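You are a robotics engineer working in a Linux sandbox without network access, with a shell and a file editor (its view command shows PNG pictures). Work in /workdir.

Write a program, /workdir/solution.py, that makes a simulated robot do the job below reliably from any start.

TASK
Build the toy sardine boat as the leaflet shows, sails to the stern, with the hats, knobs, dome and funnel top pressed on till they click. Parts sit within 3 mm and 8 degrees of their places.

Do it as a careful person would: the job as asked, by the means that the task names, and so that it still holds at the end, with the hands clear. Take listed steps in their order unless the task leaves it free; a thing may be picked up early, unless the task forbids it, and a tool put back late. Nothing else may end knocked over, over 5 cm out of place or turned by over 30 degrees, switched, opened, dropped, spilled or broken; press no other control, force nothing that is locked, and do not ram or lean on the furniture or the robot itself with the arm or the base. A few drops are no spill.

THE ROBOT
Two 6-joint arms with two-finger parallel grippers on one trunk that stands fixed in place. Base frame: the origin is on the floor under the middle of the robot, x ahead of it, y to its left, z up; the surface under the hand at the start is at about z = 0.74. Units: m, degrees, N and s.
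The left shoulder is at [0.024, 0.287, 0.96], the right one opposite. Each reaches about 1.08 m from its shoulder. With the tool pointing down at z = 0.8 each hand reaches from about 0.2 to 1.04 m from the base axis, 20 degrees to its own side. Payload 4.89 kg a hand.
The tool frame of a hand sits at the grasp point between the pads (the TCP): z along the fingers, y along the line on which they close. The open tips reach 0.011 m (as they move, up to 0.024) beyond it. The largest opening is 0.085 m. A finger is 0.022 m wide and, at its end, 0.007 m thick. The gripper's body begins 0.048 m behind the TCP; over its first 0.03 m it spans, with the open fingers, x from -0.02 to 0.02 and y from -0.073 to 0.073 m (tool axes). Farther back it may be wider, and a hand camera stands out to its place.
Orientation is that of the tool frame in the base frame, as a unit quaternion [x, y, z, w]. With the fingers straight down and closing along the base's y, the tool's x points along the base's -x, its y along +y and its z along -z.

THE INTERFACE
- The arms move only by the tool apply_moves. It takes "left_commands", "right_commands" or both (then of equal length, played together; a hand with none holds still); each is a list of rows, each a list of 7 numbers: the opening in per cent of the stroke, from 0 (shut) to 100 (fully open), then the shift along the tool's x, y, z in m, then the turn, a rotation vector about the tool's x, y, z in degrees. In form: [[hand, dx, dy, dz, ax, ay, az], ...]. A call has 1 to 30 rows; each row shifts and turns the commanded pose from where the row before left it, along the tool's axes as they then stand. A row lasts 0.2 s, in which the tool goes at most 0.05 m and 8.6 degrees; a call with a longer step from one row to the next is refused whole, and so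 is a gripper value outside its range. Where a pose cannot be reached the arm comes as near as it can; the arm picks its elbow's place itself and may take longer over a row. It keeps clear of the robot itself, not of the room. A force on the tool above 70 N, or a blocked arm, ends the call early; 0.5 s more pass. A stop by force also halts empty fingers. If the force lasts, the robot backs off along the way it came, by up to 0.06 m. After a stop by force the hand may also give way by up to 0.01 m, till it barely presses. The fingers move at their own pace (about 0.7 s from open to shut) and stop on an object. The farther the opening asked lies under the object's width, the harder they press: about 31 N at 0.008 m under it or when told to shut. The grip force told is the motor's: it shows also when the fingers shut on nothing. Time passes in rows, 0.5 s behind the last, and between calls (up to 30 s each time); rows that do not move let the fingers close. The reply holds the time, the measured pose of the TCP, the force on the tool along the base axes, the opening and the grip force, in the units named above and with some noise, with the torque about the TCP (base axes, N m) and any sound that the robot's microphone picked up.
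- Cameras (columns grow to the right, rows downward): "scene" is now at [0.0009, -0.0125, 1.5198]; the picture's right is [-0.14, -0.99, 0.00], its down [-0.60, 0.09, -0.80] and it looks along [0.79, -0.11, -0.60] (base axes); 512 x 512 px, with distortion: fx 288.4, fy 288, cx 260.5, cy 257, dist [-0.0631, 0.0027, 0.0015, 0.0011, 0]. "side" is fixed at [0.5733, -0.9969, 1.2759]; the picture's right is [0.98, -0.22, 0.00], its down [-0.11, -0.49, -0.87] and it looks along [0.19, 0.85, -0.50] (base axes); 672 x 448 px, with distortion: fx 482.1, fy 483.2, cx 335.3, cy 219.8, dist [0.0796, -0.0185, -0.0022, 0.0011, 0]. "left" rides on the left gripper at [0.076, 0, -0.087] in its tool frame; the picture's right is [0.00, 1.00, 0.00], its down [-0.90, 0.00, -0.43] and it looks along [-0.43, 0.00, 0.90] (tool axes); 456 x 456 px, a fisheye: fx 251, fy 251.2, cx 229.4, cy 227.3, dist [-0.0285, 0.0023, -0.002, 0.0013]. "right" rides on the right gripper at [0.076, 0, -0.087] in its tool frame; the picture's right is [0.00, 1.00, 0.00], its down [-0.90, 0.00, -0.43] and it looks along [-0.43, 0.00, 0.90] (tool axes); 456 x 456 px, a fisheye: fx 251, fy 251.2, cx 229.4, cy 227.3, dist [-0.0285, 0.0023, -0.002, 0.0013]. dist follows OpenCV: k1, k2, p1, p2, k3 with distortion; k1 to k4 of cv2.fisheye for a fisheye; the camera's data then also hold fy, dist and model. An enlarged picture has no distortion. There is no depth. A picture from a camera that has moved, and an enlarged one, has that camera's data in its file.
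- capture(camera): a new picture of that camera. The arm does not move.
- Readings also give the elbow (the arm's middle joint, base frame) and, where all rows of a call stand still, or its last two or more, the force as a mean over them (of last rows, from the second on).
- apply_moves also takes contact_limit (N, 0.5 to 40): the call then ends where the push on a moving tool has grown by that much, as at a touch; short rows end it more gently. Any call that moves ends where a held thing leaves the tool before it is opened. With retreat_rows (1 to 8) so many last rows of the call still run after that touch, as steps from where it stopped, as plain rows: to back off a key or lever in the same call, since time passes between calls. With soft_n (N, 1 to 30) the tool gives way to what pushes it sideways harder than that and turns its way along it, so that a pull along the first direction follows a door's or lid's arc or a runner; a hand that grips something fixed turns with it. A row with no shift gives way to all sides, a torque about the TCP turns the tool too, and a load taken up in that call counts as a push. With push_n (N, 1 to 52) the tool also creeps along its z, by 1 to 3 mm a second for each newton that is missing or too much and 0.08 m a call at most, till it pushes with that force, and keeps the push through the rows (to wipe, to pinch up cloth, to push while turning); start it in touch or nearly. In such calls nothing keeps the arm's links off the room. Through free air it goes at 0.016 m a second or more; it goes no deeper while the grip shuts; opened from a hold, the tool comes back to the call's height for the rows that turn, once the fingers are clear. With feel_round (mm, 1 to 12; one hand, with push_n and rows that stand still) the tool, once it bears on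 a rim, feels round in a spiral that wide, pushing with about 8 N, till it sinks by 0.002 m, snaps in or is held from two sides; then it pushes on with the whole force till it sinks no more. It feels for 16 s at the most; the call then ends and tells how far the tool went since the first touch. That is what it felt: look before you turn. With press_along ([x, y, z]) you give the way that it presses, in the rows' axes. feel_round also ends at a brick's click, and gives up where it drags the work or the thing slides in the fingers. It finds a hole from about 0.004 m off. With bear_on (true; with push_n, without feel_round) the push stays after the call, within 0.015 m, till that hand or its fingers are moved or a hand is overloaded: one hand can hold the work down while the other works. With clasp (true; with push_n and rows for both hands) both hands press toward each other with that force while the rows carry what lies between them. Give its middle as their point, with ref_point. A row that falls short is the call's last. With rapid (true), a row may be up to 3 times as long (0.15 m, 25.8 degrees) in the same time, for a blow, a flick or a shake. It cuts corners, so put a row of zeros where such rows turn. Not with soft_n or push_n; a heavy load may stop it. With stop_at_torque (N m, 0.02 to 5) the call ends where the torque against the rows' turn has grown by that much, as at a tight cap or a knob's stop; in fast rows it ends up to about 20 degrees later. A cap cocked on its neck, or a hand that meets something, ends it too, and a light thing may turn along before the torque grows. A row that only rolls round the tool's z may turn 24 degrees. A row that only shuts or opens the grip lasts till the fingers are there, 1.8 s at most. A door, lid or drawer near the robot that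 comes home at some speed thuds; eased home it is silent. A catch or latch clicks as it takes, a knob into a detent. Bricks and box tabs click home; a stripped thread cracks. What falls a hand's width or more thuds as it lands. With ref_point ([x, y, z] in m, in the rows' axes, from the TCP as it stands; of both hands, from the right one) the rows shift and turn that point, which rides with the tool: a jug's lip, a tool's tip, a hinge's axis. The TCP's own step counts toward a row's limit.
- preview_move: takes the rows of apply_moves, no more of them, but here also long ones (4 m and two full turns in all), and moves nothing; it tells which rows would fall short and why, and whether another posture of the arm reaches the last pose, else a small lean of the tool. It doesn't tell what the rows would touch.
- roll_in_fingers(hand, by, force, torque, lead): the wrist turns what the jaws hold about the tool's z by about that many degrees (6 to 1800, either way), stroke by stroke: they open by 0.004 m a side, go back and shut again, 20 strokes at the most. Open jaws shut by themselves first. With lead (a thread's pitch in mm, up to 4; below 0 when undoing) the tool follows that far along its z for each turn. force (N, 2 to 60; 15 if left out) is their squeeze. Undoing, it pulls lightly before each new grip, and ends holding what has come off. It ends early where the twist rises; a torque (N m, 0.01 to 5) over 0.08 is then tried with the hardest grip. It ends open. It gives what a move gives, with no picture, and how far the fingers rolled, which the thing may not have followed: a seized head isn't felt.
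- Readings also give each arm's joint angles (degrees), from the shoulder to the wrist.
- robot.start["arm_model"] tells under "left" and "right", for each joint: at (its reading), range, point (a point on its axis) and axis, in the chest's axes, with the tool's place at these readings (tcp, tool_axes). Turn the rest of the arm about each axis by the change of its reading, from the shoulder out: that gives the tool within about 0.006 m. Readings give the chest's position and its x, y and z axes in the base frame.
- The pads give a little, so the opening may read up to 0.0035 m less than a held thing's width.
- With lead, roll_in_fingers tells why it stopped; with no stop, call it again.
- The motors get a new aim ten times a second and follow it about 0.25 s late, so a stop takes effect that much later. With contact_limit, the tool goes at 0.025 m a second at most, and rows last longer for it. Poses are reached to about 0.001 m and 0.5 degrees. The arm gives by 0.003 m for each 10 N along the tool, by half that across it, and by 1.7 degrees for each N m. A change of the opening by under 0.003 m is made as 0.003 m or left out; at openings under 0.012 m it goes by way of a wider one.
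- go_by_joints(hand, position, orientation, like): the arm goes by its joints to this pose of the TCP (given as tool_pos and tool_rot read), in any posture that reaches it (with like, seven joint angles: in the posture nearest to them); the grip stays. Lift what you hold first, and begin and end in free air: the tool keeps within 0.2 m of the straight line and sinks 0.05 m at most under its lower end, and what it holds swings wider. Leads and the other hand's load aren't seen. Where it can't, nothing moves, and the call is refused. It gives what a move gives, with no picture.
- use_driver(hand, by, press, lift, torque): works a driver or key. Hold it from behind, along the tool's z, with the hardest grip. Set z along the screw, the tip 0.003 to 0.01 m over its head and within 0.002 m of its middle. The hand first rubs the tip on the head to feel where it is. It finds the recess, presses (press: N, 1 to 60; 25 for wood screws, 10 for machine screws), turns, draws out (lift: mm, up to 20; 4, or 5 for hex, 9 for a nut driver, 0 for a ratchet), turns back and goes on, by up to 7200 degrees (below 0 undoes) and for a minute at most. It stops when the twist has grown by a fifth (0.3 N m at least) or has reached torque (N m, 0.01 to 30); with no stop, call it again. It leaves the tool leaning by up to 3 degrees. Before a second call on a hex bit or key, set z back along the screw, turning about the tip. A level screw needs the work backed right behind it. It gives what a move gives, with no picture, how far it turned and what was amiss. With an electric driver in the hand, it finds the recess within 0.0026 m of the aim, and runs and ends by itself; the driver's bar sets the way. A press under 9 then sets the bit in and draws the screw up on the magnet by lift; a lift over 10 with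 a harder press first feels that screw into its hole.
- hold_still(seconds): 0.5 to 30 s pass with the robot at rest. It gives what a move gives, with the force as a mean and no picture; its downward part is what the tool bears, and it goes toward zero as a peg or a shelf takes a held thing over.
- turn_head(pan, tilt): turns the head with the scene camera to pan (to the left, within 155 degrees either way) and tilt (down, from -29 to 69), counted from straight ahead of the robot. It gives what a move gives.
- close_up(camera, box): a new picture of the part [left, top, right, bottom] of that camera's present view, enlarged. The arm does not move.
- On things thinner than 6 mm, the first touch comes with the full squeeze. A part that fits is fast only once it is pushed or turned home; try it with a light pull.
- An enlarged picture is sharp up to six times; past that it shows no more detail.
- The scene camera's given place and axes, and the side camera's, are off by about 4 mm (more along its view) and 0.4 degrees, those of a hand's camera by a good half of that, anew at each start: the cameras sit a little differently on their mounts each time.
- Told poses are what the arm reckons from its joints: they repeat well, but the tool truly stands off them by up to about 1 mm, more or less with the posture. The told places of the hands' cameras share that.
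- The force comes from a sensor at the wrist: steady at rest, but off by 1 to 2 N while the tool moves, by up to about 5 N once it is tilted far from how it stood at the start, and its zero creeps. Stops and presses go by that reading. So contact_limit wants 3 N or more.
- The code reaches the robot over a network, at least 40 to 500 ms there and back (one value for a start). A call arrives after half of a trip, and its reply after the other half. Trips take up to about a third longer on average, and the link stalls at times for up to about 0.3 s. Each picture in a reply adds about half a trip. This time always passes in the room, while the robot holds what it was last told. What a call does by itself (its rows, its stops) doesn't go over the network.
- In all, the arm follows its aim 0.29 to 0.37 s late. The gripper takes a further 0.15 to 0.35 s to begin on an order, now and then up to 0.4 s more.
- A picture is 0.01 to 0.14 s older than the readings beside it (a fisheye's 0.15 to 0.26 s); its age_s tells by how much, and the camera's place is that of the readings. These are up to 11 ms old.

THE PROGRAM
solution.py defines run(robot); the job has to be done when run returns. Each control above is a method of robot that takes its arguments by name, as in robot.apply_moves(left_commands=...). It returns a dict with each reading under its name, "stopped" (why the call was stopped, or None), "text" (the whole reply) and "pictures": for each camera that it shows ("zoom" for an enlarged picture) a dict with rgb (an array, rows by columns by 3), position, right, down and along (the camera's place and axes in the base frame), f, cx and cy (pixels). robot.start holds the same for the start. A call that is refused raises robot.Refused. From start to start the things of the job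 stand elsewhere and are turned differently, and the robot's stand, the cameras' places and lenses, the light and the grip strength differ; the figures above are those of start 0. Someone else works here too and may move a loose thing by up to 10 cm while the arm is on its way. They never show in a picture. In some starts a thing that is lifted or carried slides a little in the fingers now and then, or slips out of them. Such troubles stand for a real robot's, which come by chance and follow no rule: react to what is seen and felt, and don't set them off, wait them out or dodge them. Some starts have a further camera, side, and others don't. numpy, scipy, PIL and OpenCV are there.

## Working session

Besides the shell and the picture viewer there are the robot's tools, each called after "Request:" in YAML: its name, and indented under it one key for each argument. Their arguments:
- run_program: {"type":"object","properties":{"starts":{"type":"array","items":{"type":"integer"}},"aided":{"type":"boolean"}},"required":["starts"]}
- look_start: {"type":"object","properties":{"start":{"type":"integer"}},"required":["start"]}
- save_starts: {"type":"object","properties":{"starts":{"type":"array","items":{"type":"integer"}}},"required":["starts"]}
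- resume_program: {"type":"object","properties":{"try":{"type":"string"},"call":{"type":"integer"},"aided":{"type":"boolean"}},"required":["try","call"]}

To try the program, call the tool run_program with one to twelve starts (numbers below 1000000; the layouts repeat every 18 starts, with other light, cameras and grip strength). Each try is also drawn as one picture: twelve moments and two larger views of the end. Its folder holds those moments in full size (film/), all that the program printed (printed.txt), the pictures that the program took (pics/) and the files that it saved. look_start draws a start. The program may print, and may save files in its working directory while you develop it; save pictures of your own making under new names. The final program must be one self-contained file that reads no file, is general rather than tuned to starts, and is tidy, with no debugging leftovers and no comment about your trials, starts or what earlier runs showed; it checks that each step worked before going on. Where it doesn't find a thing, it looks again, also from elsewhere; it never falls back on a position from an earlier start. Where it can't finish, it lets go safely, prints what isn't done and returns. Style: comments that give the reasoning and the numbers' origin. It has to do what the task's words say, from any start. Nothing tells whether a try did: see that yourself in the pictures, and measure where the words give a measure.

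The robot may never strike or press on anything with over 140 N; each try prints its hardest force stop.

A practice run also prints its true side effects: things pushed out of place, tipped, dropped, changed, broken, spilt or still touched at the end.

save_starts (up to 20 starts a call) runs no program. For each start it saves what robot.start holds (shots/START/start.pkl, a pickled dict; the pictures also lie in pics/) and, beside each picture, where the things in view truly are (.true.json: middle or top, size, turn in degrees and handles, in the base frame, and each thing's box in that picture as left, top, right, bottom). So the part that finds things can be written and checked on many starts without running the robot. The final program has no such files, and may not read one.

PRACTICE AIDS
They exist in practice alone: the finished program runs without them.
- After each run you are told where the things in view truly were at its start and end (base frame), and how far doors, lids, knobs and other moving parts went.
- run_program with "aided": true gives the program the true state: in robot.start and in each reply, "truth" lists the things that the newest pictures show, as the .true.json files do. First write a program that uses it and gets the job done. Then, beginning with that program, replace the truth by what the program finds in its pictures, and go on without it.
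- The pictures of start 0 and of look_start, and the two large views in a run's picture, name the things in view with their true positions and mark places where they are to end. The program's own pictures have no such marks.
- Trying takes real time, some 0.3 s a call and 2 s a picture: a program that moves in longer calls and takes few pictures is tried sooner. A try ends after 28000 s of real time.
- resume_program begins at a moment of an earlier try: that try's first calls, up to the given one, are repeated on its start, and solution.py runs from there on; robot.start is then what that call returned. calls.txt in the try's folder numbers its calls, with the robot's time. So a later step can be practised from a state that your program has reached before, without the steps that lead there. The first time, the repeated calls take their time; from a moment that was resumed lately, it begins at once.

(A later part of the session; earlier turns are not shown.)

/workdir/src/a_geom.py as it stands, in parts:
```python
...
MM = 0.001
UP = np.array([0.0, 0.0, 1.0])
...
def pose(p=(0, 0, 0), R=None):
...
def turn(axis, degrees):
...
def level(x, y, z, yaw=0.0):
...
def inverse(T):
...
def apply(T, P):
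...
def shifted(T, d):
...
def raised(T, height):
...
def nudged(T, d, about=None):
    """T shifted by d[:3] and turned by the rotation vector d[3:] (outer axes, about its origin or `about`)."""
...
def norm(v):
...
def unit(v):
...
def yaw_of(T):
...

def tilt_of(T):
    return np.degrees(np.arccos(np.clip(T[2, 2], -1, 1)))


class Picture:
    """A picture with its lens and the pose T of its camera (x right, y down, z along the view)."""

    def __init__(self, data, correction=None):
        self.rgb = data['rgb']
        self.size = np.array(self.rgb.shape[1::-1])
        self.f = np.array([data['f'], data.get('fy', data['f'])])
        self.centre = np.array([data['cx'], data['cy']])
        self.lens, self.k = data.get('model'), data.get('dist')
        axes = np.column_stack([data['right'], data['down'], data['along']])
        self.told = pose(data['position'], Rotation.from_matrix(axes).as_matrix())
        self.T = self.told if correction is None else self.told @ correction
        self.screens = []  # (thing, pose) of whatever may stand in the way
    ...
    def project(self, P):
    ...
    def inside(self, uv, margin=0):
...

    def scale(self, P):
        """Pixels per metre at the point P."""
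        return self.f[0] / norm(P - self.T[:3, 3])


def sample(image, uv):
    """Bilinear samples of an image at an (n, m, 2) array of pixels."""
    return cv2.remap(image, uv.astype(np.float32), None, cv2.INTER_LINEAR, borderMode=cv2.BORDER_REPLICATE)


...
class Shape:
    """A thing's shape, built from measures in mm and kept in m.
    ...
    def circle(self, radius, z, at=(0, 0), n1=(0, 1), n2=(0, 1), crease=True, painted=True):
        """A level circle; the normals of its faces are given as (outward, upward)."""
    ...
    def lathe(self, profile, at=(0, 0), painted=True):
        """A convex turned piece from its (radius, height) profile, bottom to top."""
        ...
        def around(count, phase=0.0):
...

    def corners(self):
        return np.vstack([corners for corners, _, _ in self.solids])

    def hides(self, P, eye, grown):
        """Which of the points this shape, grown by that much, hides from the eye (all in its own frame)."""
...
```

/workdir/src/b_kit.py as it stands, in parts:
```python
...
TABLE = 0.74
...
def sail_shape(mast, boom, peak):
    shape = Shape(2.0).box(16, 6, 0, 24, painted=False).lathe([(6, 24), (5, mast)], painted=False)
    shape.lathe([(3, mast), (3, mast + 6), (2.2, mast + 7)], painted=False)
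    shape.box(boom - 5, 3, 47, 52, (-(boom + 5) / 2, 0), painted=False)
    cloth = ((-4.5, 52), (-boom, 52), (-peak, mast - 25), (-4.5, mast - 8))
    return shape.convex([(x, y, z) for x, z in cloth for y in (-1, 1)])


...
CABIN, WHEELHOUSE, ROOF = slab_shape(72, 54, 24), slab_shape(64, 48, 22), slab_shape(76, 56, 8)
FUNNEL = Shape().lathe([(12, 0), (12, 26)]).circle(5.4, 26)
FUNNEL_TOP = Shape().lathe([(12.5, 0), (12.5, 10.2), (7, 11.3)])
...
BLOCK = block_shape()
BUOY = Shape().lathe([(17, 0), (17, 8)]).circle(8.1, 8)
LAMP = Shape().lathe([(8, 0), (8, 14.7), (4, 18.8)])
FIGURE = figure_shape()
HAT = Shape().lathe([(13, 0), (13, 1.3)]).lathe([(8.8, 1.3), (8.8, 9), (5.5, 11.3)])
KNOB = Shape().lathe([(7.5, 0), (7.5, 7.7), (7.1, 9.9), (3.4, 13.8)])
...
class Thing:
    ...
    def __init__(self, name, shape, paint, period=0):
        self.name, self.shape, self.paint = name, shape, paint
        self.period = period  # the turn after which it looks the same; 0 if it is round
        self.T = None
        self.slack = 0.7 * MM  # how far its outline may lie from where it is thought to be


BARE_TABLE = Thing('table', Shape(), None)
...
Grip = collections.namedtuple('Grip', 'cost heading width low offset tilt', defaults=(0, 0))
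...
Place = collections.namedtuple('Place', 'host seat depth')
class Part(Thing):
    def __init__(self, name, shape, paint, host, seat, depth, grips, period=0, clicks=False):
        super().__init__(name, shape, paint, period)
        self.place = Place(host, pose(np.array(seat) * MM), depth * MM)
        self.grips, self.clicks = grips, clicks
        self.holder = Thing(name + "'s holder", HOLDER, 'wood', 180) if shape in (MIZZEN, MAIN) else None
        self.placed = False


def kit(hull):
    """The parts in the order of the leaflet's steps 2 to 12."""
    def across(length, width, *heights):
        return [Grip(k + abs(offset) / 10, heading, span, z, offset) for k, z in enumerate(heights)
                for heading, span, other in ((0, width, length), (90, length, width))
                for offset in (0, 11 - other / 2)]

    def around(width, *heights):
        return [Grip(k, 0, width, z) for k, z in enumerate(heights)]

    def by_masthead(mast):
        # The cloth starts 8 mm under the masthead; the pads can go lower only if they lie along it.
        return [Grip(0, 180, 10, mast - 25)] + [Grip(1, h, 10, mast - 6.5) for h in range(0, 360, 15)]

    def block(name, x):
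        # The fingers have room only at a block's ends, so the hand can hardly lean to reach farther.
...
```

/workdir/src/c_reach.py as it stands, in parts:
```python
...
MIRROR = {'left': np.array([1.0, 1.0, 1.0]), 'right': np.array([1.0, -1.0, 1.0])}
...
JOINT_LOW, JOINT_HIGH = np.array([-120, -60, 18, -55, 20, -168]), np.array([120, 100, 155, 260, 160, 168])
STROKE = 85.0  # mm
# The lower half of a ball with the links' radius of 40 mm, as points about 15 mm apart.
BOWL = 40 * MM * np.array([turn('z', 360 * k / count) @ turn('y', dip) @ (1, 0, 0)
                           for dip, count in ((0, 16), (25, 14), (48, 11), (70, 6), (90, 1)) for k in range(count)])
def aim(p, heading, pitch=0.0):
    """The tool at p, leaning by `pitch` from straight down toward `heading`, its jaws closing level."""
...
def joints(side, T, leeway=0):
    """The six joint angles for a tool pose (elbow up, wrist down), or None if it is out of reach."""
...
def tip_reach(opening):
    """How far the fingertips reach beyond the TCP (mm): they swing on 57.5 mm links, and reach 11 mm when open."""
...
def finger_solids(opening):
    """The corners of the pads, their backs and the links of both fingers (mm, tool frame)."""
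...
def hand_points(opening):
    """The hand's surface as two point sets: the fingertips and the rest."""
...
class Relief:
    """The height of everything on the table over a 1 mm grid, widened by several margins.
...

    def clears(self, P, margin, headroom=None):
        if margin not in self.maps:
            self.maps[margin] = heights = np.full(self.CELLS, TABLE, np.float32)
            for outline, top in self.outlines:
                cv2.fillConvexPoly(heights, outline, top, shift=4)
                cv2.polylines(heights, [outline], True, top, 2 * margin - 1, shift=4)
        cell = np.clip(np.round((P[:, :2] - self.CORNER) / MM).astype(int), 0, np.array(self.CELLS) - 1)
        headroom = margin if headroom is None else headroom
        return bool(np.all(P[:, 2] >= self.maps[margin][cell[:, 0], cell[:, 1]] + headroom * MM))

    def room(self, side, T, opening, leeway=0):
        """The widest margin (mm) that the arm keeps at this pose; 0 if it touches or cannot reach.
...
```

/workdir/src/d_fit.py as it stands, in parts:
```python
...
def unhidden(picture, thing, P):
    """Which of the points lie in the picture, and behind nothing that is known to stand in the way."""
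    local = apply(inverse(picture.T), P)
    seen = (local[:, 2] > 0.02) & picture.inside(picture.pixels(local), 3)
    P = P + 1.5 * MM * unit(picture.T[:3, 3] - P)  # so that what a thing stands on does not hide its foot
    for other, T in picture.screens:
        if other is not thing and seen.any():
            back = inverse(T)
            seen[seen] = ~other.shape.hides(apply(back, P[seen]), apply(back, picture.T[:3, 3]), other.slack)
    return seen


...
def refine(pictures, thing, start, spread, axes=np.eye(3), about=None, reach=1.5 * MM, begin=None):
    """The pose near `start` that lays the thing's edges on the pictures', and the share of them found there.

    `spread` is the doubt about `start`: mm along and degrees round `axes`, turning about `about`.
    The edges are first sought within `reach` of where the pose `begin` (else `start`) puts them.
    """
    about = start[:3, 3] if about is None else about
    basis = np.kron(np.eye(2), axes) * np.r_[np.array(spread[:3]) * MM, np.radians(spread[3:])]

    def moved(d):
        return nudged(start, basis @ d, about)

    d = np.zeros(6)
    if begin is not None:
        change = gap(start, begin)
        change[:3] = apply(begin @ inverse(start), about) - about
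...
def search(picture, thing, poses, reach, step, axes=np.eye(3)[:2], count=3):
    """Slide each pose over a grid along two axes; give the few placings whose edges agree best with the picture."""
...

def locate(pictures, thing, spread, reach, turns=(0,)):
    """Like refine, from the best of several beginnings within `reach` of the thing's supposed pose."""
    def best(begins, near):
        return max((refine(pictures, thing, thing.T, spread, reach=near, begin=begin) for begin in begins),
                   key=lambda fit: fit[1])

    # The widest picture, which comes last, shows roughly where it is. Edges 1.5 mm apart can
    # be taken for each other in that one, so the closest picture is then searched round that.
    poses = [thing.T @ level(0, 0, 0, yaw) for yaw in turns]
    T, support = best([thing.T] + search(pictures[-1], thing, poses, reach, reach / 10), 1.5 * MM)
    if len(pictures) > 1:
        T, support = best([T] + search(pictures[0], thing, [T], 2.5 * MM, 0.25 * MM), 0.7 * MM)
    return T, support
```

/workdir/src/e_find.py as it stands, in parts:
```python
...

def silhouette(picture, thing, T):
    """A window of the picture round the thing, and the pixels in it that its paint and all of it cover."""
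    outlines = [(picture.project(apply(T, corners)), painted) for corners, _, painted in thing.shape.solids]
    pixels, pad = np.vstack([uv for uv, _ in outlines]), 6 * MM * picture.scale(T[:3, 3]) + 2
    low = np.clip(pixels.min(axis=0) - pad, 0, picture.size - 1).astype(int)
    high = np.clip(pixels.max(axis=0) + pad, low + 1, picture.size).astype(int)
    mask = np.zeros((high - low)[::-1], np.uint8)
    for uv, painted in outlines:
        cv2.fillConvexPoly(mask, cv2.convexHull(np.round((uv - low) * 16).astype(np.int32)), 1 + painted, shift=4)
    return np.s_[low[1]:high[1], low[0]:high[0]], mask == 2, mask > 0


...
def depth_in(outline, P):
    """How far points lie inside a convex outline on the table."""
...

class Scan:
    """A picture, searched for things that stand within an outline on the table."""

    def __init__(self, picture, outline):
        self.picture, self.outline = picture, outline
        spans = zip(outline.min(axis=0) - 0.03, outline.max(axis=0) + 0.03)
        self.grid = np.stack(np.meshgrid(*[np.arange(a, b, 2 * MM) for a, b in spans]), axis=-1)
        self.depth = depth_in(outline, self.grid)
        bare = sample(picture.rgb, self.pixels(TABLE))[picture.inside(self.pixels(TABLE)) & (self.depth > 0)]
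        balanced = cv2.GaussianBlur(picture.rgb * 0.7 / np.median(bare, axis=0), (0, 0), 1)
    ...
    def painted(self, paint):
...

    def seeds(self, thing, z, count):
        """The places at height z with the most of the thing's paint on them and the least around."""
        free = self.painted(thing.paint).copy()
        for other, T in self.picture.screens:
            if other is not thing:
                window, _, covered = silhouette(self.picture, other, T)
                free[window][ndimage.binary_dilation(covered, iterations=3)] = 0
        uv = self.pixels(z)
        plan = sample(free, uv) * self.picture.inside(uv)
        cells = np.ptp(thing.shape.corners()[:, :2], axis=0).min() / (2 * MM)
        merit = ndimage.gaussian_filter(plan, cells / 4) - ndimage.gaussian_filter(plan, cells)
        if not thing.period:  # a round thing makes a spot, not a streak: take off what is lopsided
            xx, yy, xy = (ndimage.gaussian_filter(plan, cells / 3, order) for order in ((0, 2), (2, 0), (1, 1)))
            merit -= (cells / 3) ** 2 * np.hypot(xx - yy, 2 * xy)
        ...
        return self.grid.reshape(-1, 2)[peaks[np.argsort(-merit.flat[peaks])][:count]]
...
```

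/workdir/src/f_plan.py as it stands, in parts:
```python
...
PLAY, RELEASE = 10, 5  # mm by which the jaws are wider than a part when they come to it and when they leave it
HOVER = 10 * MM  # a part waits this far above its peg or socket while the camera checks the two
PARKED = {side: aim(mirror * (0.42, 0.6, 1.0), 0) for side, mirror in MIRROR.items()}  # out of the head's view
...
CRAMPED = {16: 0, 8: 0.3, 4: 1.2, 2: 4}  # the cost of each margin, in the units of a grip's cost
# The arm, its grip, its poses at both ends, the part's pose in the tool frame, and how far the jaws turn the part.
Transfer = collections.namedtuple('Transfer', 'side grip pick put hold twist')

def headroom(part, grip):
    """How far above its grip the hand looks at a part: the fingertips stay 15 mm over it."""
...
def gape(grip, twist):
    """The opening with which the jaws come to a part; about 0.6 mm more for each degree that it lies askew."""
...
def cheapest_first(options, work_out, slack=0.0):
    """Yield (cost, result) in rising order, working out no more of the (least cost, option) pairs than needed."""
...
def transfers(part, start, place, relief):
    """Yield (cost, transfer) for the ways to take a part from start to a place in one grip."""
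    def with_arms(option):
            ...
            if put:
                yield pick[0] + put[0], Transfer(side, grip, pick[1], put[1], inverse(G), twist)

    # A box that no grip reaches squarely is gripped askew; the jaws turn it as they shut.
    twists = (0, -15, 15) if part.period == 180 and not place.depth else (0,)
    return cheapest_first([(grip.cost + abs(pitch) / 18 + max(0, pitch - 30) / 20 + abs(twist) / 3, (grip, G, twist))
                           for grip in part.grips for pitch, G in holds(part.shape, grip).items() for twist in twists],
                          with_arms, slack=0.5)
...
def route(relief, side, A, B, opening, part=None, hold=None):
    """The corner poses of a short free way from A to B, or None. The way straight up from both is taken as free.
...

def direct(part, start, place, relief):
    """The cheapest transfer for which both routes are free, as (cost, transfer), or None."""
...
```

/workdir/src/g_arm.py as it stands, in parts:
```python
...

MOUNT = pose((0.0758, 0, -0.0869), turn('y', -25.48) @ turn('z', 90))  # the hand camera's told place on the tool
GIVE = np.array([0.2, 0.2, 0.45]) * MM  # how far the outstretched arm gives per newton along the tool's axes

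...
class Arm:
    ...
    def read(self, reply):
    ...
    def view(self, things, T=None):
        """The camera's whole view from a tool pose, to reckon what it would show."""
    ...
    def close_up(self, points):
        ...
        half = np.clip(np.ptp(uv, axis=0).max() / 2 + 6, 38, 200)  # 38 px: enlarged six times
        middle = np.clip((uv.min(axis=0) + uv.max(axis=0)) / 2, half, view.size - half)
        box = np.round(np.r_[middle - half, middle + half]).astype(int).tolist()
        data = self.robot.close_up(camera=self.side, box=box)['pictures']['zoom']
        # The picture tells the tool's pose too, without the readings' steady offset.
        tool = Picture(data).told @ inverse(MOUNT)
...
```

View /workdir/v/a.png

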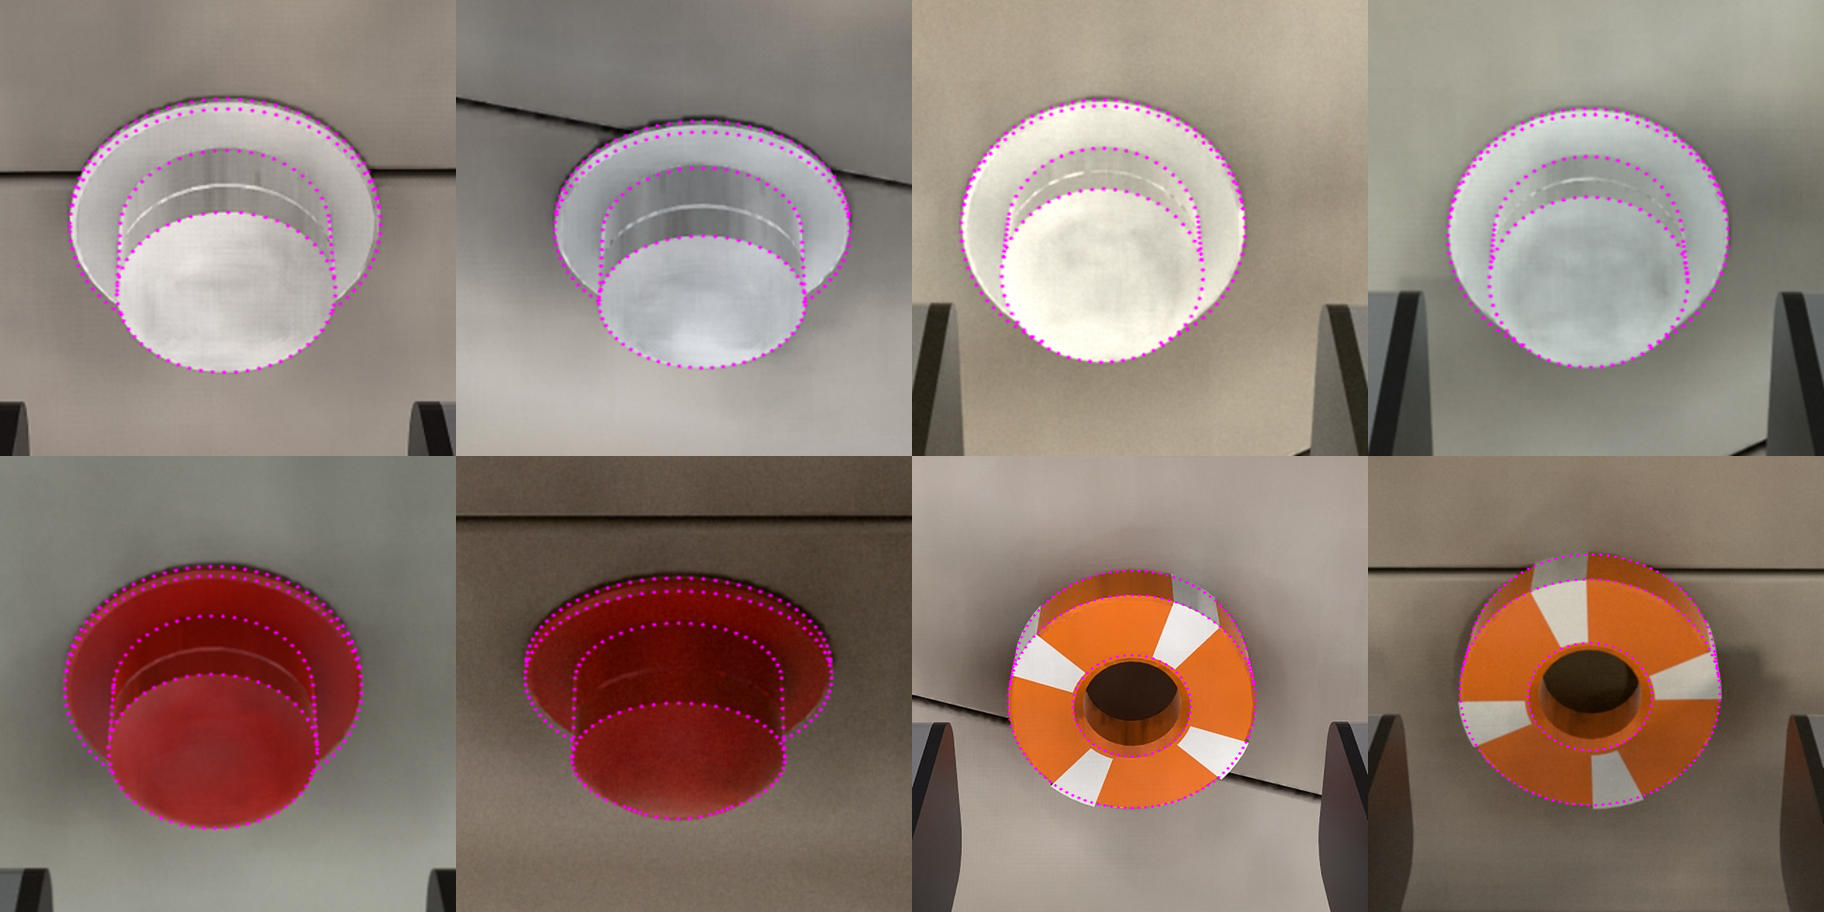

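```bash
cd /workdir && rm -rf src_old19 && cp -r src src_old19 && cat > e1.py <<'E'
import re
def sub(f,a,b,n=1):
    s=open('src/'+f).read(); assert s.count(a)>=1,(f,a); assert n==0 or s.count(a)==n,(f,a,s.count(a)); open('src/'+f,'w').write(s.replace(a,b))
E
cat > e2.py <<'E'
exec(open('e1.py').read())
# ---- geometry
sub('a_geom.py','''def tilt_of(T):
    return np.degrees(np.arccos(np.clip(T[2, 2], -1, 1)))
''','''def tilt_of(T):
    return np.degrees(np.arccos(np.clip(T[2, 2], -1, 1)))


def upright(T):
    return level(*T[:3, 3], yaw_of(T))


def middle_of(P):
    return (P.min(axis=0) + P.max(axis=0)) / 2


def footing(P):
    """The point under the middle of a set of points, level with the lowest of them."""
    return np.r_[middle_of(P)[:2], P[:, 2].min()]
''')
sub('a_geom.py','''    def scale(self, P):
        """Pixels per metre at the point P."""
        return self.f[0] / norm(P - self.T[:3, 3])
''','''    def scale(self, P):
        """Pixels per metre at the point P."""
        return self.f[0] / norm(P - self.T[:3, 3])

    def box(self, uv, half):
        """A square of pixels round uv, moved inside the picture."""
        middle = np.clip(uv, half, self.size - half)
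        return np.round(np.r_[middle - half, middle + half]).astype(int).tolist()
''')
s=open('src/a_geom.py').read()
s=re.sub(r'    def rays\(self, uv\):.*?(?=    def inside)','',s,flags=re.S)
s=re.sub(r'def wrap\(degrees.*?\n\n\n','',s,flags=re.S)
open('src/a_geom.py','w').write(s)
# ---- kit
sub('b_kit.py',"Shape(2.0).box(16, 6, 0, 24, painted=False).lathe([(6, 24), (5, mast)], painted=False)","Shape(2.0).box(16, 6, 0, 24, painted=False).lathe([(6, 24), (5, mast)])")
sub('b_kit.py',"for x, z in cloth for y in (-1, 1)])","for x, z in cloth for y in (-1, 1)], painted=False)")
sub('b_kit.py',"FUNNEL = Shape().lathe([(12, 0), (12, 26)]).circle(5.4, 26)","FUNNEL = Shape().lathe([(11.2, 0), (11.95, 0.75), (11.95, 25.45), (11.2, 26.2)]).circle(5.35, 26.2).circle(5.35, 0)")
sub('b_kit.py',"BUOY = Shape().lathe([(17, 0), (17, 8)]).circle(8.1, 8)","BUOY = Shape().lathe([(17, 0), (17, 8)]).circle(8.1, 8).circle(8.1, 0)")
sub('b_kit.py',"HAT = Shape().lathe([(13, 0), (13, 1.3)]).lathe([(8.8, 1.3), (8.8, 9), (5.5, 11.3)])","HAT = Shape().lathe([(12.6, 0), (13, 0.4), (13, 0.9), (12.6, 1.3)]).lathe([(8.8, 1.3), (8.8, 9), (6, 11.1)])")
sub('b_kit.py',"'beige'","'wood'"); sub('b_kit.py',"'rust'","'wood'")
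sub('b_kit.py','''        self.slack = 0.7 * MM  # how far its outline may lie from where it is thought to be
''','''
    def corners(self):
        return apply(self.T, self.shape.corners())
''')
sub('b_kit.py','''        self.placed = False
''','''        self.placed = False
        self.astray = False  # after a setback it may lie anywhere, any way up
        self.misses = []  # where a close look did not find it

    def seat(self):
        return self.place.host.T @ self.place.seat

    def ways_up(self):
        """The tilts at which it may come to rest. Those that look the same upside down are taken to be so."""
        if self.holder:
            return [turn('x', 90), turn('x', -90)]
        if self.period:
            return [np.eye(3), turn('x', 90), turn('y', 90)] + [turn('x', 180)] * (self.shape is BLOCK)
        return [turn('y', tilt) for tilt in ((0, 90) if self.shape in (FUNNEL, BUOY) else (0, 90, 120, 150, 180))]

    def trust(self, score, T):
        return score * 0.6 ** sum(norm(T[:3, 3] - miss) < 0.025 for miss in self.misses)
''')
# ---- reach
sub('c_reach.py','''STROKE = 85.0  # mm
''','''STROKE = 85.0  # mm
MOUNT = pose((0.0758, 0, -0.0869), turn('y', -25.48) @ turn('z', 90))  # the hand camera's told place on the tool
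''')
sub('g_arm.py','''MOUNT = pose((0.0758, 0, -0.0869), turn('y', -25.48) @ turn('z', 90))  # the hand camera's told place on the tool
''','')
sub('c_reach.py','''    def clears(self, P, margin, headroom=None):
        if margin''','''    def heights(self, P, margin=1):
        if margin''')
sub('c_reach.py','''        headroom = margin if headroom is None else headroom
        return bool(np.all(P[:, 2] >= self.maps[margin][cell[:, 0], cell[:, 1]] + headroom * MM))
''','''        return self.maps[margin][cell[..., 0], cell[..., 1]]

    def clears(self, P, margin, headroom=None):
        return bool(np.all(P[..., 2] >= self.heights(P, margin) + (margin if headroom is None else headroom) * MM))
''')
sub('c_reach.py',"np.round((P[:, :2] - self.CORNER) / MM)","np.round((P[..., :2] - self.CORNER) / MM)")
# ---- fit
sub('d_fit.py',"picture.T[:3, 3]), other.slack)","picture.T[:3, 3]), 0.7 * MM)")
sub('d_fit.py',"basis = np.kron(np.eye(2), axes) * np.r_","basis = linalg.block_diag(*np.broadcast_to(axes, (2, 3, 3))) * np.r_")
sub('d_fit.py',"mm along and degrees round `axes`, turning about `about`.","mm along and degrees round `axes` (or a set for each), about `about`.")
sub('d_fit.py','''def locate(pictures, thing, spread, reach, turns=(0,)):''','''def best_fit(fits):
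    return max(fits, key=lambda fit: fit[1], default=(None, 0.0))


def locate(pictures, thing, spread, reach, turns=(0,)):''')
sub('d_fit.py','''        return max((refine(pictures, thing, thing.T, spread, reach=near, begin=begin) for begin in begins),
                   key=lambda fit: fit[1])
''','''        return best_fit(refine(pictures, thing, thing.T, spread, reach=near, begin=begin) for begin in begins)
''')
sub('d_fit.py',"poses = [thing.T @ level(0, 0, 0, yaw) for yaw in turns]","poses = [nudged(thing.T, np.r_[0, 0, 0, 0, 0, np.radians(yaw)]) for yaw in turns]")
# ---- find
s=open('src/e_find.py').read()
s=s[:s.index('    def seeds(self')]+'''    def seeds(self, thing, floor, z, count):
        """The places at height z over a floor with the most of the thing's paint on them and the least around."""
        free = self.painted(thing.paint).copy()
        for other, T in self.picture.screens:
            if other is not thing:
                window, _, covered = silhouette(self.picture, other, T, floor.z + 1 * MM)
                free[window][ndimage.binary_dilation(covered, iterations=3)] = 0
        uv = self.pixels(z)
        plan = sample(free, uv) * self.picture.inside(uv)
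        cells = np.ptp(thing.shape.corners()[:, :2], axis=0).min() / (2 * MM)
        merit = ndimage.gaussian_filter(plan, cells / 4) - ndimage.gaussian_filter(plan, cells)
        if not thing.period:  # a round thing makes a spot, not a streak: take off what is lopsided
            xx, yy, xy = (ndimage.gaussian_filter(plan, cells / 3, order) for order in ((0, 2), (2, 0), (1, 1)))
            merit -= (cells / 3) ** 2 * np.hypot(xx - yy, 2 * xy)
        peaks = np.flatnonzero((merit == ndimage.maximum_filter(merit, int(cells))) & (merit > 0.08))
        spots = self.grid.reshape(-1, 2)[peaks[np.argsort(-merit.flat[peaks])]]
        return spots[depth_in(floor.outline, spots) > -0.01][:count]

    def likeness(self, thing, T):
        """How well the thing's paint fills its outline at T without spilling over it (0 to 1)."""
        window, inner, covered = silhouette(self.picture, thing, T)
        paint, outside = self.painted(thing.paint)[window], ndimage.distance_transform_edt(~covered)
        ring = (outside > 2) & (outside < 2 + 4 * MM * self.picture.scale(T[:3, 3]))
        fill, spill = (paint[mask].sum() / max(1, mask.sum()) for mask in (inner, ring))
        return min(1.0, fill / 0.4) * (1 - spill)  # less than half of a block or of the buoy is painted

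    def judged(self, thing, T, spread, reach):
        T, support = refine([self.picture], thing, T, spread, reach=reach)
        return support * self.likeness(thing, T), T

    def candidates(self, thing, count, floor=None, tips=(np.eye(3),)):
        """Poses at which the thing may rest on a floor (else the table), each with a score from 0 to 1."""
        floor = floor or Floor(TABLE, self.outline + 0.02 * unit(self.outline - self.outline.mean(axis=0)))
        P = np.vstack([corners for corners, _, painted in thing.shape.solids if painted]) @ tips[0].T
        size = max(np.ptp((thing.shape.corners() @ tip.T)[:, :2], axis=0).max() for tip in tips)
        step, lean = max(1.5 * MM, size / 50), 0.01 if len(tips) == 1 else 3
        found = []
        for x, y in self.seeds(thing, floor, floor.z + np.median(P[:, 2]) - P[:, 2].min(), count):
            poses = [T for tip in tips for T in resting(thing, (x, y, floor.z), tip, step)]
            for T in search(self.picture, thing, poses, np.clip(0.6 * size, 0.012, 0.13), step, count=len(tips) + 1):
                found.append(self.judged(thing, T, (5, 5, 0.01, lean, lean, 5), 1.5 * step))
        return sorted((find for find in found if depth_in(floor.outline, find[1][:3, 3]) > -size / 2),
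                      key=lambda find: -find[0])
'''
open('src/e_find.py','w').write(s)
sub('e_find.py','''def silhouette(picture, thing, T):
    """A window of the picture round the thing, and the pixels in it that its paint and all of it cover."""
    outlines = [(picture.project(apply(T, corners)), painted) for corners, _, painted in thing.shape.solids]
    pixels, pad = np.vstack([uv for uv, _ in outlines]), 6 * MM * picture.scale(T[:3, 3]) + 2
''','''def silhouette(picture, thing, T, above=0.0):
    """A window round a thing in a picture, and the pixels in it that its paint and its solids (up from a height) cover."""
    solids = [(apply(T, corners), painted) for corners, _, painted in thing.shape.solids]
    outlines = [(picture.project(P), painted) for P, painted in solids if P[:, 2].max() > above]
    pixels, pad = picture.project(apply(T, thing.shape.corners())), 6 * MM * picture.scale(T[:3, 3]) + 2
''')
sub('e_find.py','''class Scan:
''','''def resting(thing, spot, tip, step):
    """The poses of a thing, tipped so, with its middle over a spot; from one to the next its ends move by 2 steps."""
    P = thing.shape.corners() @ tip.T
    period = thing.period if abs(tip[2, 2]) > 0.99 else 360
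    yaws = np.arange(0, period or 1, np.degrees(4 * step / np.ptp(P[:, :2], axis=0).max()))
    return [level(*spot, yaw) @ pose(-footing(P), tip) for yaw in yaws]


Floor = collections.namedtuple('Floor', 'z outline')  # a level surface on which things may lie


class Scan:
''')
# ---- plan
sub('f_plan.py','''# The arm, its grip, its poses at both ends, the part's pose in the tool frame, and how far the jaws turn the part.
Transfer = collections.namedtuple('Transfer', 'side grip pick put hold twist')''','''# The arm, its grip, its poses at both ends, the part's pose in the tool frame, how far the jaws turn it, and its goal.
Transfer = collections.namedtuple('Transfer', 'side grip pick put hold twist place')''')
sub('f_plan.py',"inverse(G), twist)","inverse(G), twist, place)")
sub('f_plan.py','''    # A box that no grip reaches squarely is gripped askew; the jaws turn it as they shut.
    twists = (0, -15, 15) if part.period == 180 and not place.depth else (0,)
    return cheapest_first([(grip.cost + abs(pitch) / 18 + max(0, pitch - 30) / 20 + abs(twist) / 3, (grip, G, twist))
''','''    def effort(pitch, G):
        # A camera that looks straight down a mast cannot tell where its foot is.
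        slant = np.degrees(np.arccos(unit((G @ MOUNT)[:3, 3])[2]))
        return abs(pitch) / 18 + max(0, pitch - 30) / 20 + (max(0, 25 - slant) / 5 if part.holder else 0)

    # A box that no grip reaches squarely is gripped askew; the jaws turn it as they shut.
    twists = (0, -15, 15) if part.period == 180 and not place.depth else (0,)
    return cheapest_first([(grip.cost + effort(pitch, G) + abs(twist) / 3, (grip, G, twist))
''')
s=open('src/f_plan.py').read()
s=s[:s.index('def direct(')]+'''def first_free(part, ways, relief):
    """The first of the (cost, transfer) pairs for which both routes are free; (inf, None) if there is none."""
    for cost, way in itertools.islice(ways, 8):
        above, over = raised(way.pick, headroom(part, way.grip)), raised(way.put, way.place.depth + HOVER)
        if (route(relief, way.side, above, over, way.grip.width, part, way.hold)
                and route(relief, way.side, PARKED[way.side], above, gape(way.grip, way.twist))):
            return cost, way
    return np.inf, None


def direct(part, start, place, relief):
    return first_free(part, transfers(part, start, place, relief), relief)


# ---------------------------------------------------------------------------
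# Planning to stand a fallen part up
# ---------------------------------------------------------------------------

LEANS = (-58, 45)  # the pitches between which the gripper's body and the camera keep off the table


def fallen_holds(part):
    """Yield (grip, tool pose) for the ways to take a part as it lies, across its widest section."""
    P = part.shape.corners() / MM
    radii = norm(P[:, :2])
    if part.holder:
        waist, spans = P[:, 2].max() - 10, [(part.T[:3, 0], 10)]  # the masthead
    elif part.period:
        waist, spans = P[:, 2].max() / 2, [(part.T[:3, i], np.ptp(P[:, i])) for i in (0, 1)]
    else:
        waist = middle_of(P[radii > radii.max() - 0.1])[2]
        level_axes = [turn('z', a)[0] for a in range(0, 180, 45)] if tilt_of(part.T) > 170 else [UP]
        spans = [(unit(np.cross(part.T[:3, 2], axis)), 2 * radii.max()) for axis in level_axes]
    own = Relief([part])
    for (axis, width), sign in itertools.product(spans, (1, -1)):
        if abs(axis[2]) > 0.3:
            continue
        grip, x = Grip(0, 0, width, waist), unit(np.cross(UP, sign * axis))
        upon = pose(apply(part.T, (0, 0, waist * MM)), np.column_stack([x, sign * axis, np.cross(x, sign * axis)]))
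        tips, rest = hand_points(round(gape(grip, 0)))
        # The part's axis may lie anywhere across the 22 mm of the pads, and 3 or 7 mm in from their tips.
        for pitch, across, depth in itertools.product((*LEANS, -45, -30, -15, 0, 15, 30), (-7, -3.5, 0, 3.5, 7), (3, 7)):
            tool = upon @ pose(R=turn('y', -pitch)) @ pose(np.array([across, 0, depth - tip_reach(width)]) * MM)
            if own.clears(apply(tool, tips), 1, 0.5) and own.clears(apply(tool, rest), 1, 2):
                yield grip._replace(cost=(abs(across) + 7 - depth) / 10), tool


def set_downs(part, hold, width):
    """Yield (cost, pitch, drop, tilt) for the ways to set a held part down on the table, standing if it can."""
    P = part.shape.corners()
    # A part falls back onto its base while its middle is inside the base's edge.
    topple = np.degrees(np.arctan2(np.ptp(P[:, :2], axis=0).min(), 0.9 * np.ptp(P[:, 2])))
    square_on = np.degrees(np.arctan2(-hold[0, 2], -hold[2, 2]))  # the pitch at which it would be upright
    for tilt in (*range(0, int(topple) + 10, 5), 90):
        pitch = square_on - np.sign(square_on) * tilt
        if LEANS[0] <= pitch <= LEANS[1] + 1:
            tool = aim((0, 0, 0), 0, pitch)
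            lowest = apply(tool, np.array(finger_solids(width)[0]) * MM)[:, 2].min() - 1.5 * MM
            drop = max(0, apply(tool @ hold, P)[:, 2].min() - lowest)
            if drop < 10 * MM:
                yield drop / (3 * MM) + (20 if tilt == 90 else tilt / 10 + max(0, tilt + 15 - topple) / 2), pitch, drop, tilt


def table_places(part, hold, pitch, tilt, spots):
    """The places on the table for a part that is held so. One left lying has its top toward the robot, handy to grip."""
    for (x, y), heading in itertools.product(spots, (0, 30, -30, 60, -60, 90, -90, 120, -120, 150, -150)):
        T = aim((0, 0, 0), heading, pitch) @ hold
        if tilt < 90 or T[0, 2] < -0.8:
            yield Place(BARE_TABLE, shifted(T, (x, y, TABLE) - footing(apply(T, part.shape.corners()))), 0)


def rightings(part, spots, sockets, relief):
    """Yield (cost, transfer) for the ways to take a fallen part to one of the sockets, or else to one of the spots."""
    @functools.cache
    def takes(side, index):
        grip, tool = grips[index]
        return (joints(side, raised(tool, headroom(part, grip))) is not None
                and relief.room(side, tool, gape(grip, 0)))

    def with_arms(option):
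        index, pitch, drop, tilt = option
        grip, tool = grips[index]
        hold = inverse(tool) @ part.T
        for side in (side for side in MIRROR if takes(side, index)):
            for place in sockets or table_places(part, hold, pitch, tilt, spots):
                put = raised(place.host.T @ place.seat, drop) @ inverse(hold)
                margin = (joints(side, raised(put, place.depth + HOVER)) is not None
                          and relief.room(side, put, grip.width + RELEASE))
                if margin:
                    yield CRAMPED[margin] + CRAMPED[takes(side, index)], Transfer(side, grip, tool, put, hold, 0, place)
                    break

    grips = list(fallen_holds(part))
    return cheapest_first([(grip.cost + cost, (index, *how)) for index, (grip, tool) in enumerate(grips) for cost, *how
                           in ([(0, 0, 0, 0)] if sockets else set_downs(part, inverse(tool) @ part.T, grip.width))],
                          with_arms, slack=0.5)
'''
open('src/f_plan.py','w').write(s)
# ---- arm
sub('g_arm.py','''        middle = np.clip((uv.min(axis=0) + uv.max(axis=0)) / 2, half, view.size - half)
        box = np.round(np.r_[middle - half, middle + half]).astype(int).tolist()
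        data = self.robot.close_up(camera=self.side, box=box)['pictures']['zoom']
''','''        data = self.robot.close_up(camera=self.side, box=view.box(middle_of(uv), half))['pictures']['zoom']
''')
E
python3 e2.py && grep -n "rays\|on_level\|wrap(" src/[a-y]*.py
```

```text
(no output)
```

```bash
cd /workdir; ls; wc -l src/*.py; cat mk.sh; cat e1.py
```

```text
ba.py
dev.py
dims.py
e1.py
e2.py
feas.py
feas2.py
fitdev.py
gba.py
hb.py
hb2.py
hfit.py
hullG.json
hullfit.py
hullviews.pkl
kin0.py
lib0.py
lib1.py
lib2.py
mk.sh
mont.py
o1.txt
o2.txt
ov.py
padfit.py
pics
prof.py
prof_load.py
rect.py
runs
shots
solution.py
src
src_old17
src_old19
start0
stats1.py
stats2.py
summ.py
summ.txt
survey_lib.py
t1.py
t2.py
t3.py
t4.py
t5.py
v
x1.py
   282 src/a_geom.py
   179 src/b_kit.py
   159 src/c_reach.py
   143 src/d_fit.py
   152 src/e_find.py
   235 src/f_plan.py
   154 src/g_arm.py
   185 src/h_bench.py
   350 src/i_job.py
   127 src/z_debug.py
  1966 total
#!/bin/bash
# mk.sh [final | state.pkl [extra.py]]
cd /workdir
if [ "$1" = final ]; then cat src/[a-y]_*.py > solution.py; else cat src/[a-z]_*.py > solution.py
 for f in "$@"; do case $f in *.pkl) echo "STATE = '$(base64 -w0 $f)'" >> solution.py;; *.py) cat $f >> solution.py;; esac; done
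fi
python3 -c "import ast;ast.parse(open('solution.py').read())" && wc -l solution.py
import re
def sub(f,a,b,n=1):
    s=open('src/'+f).read(); assert s.count(a)>=1,(f,a); assert n==0 or s.count(a)==n,(f,a,s.count(a)); open('src/'+f,'w').write(s.replace(a,b))
```

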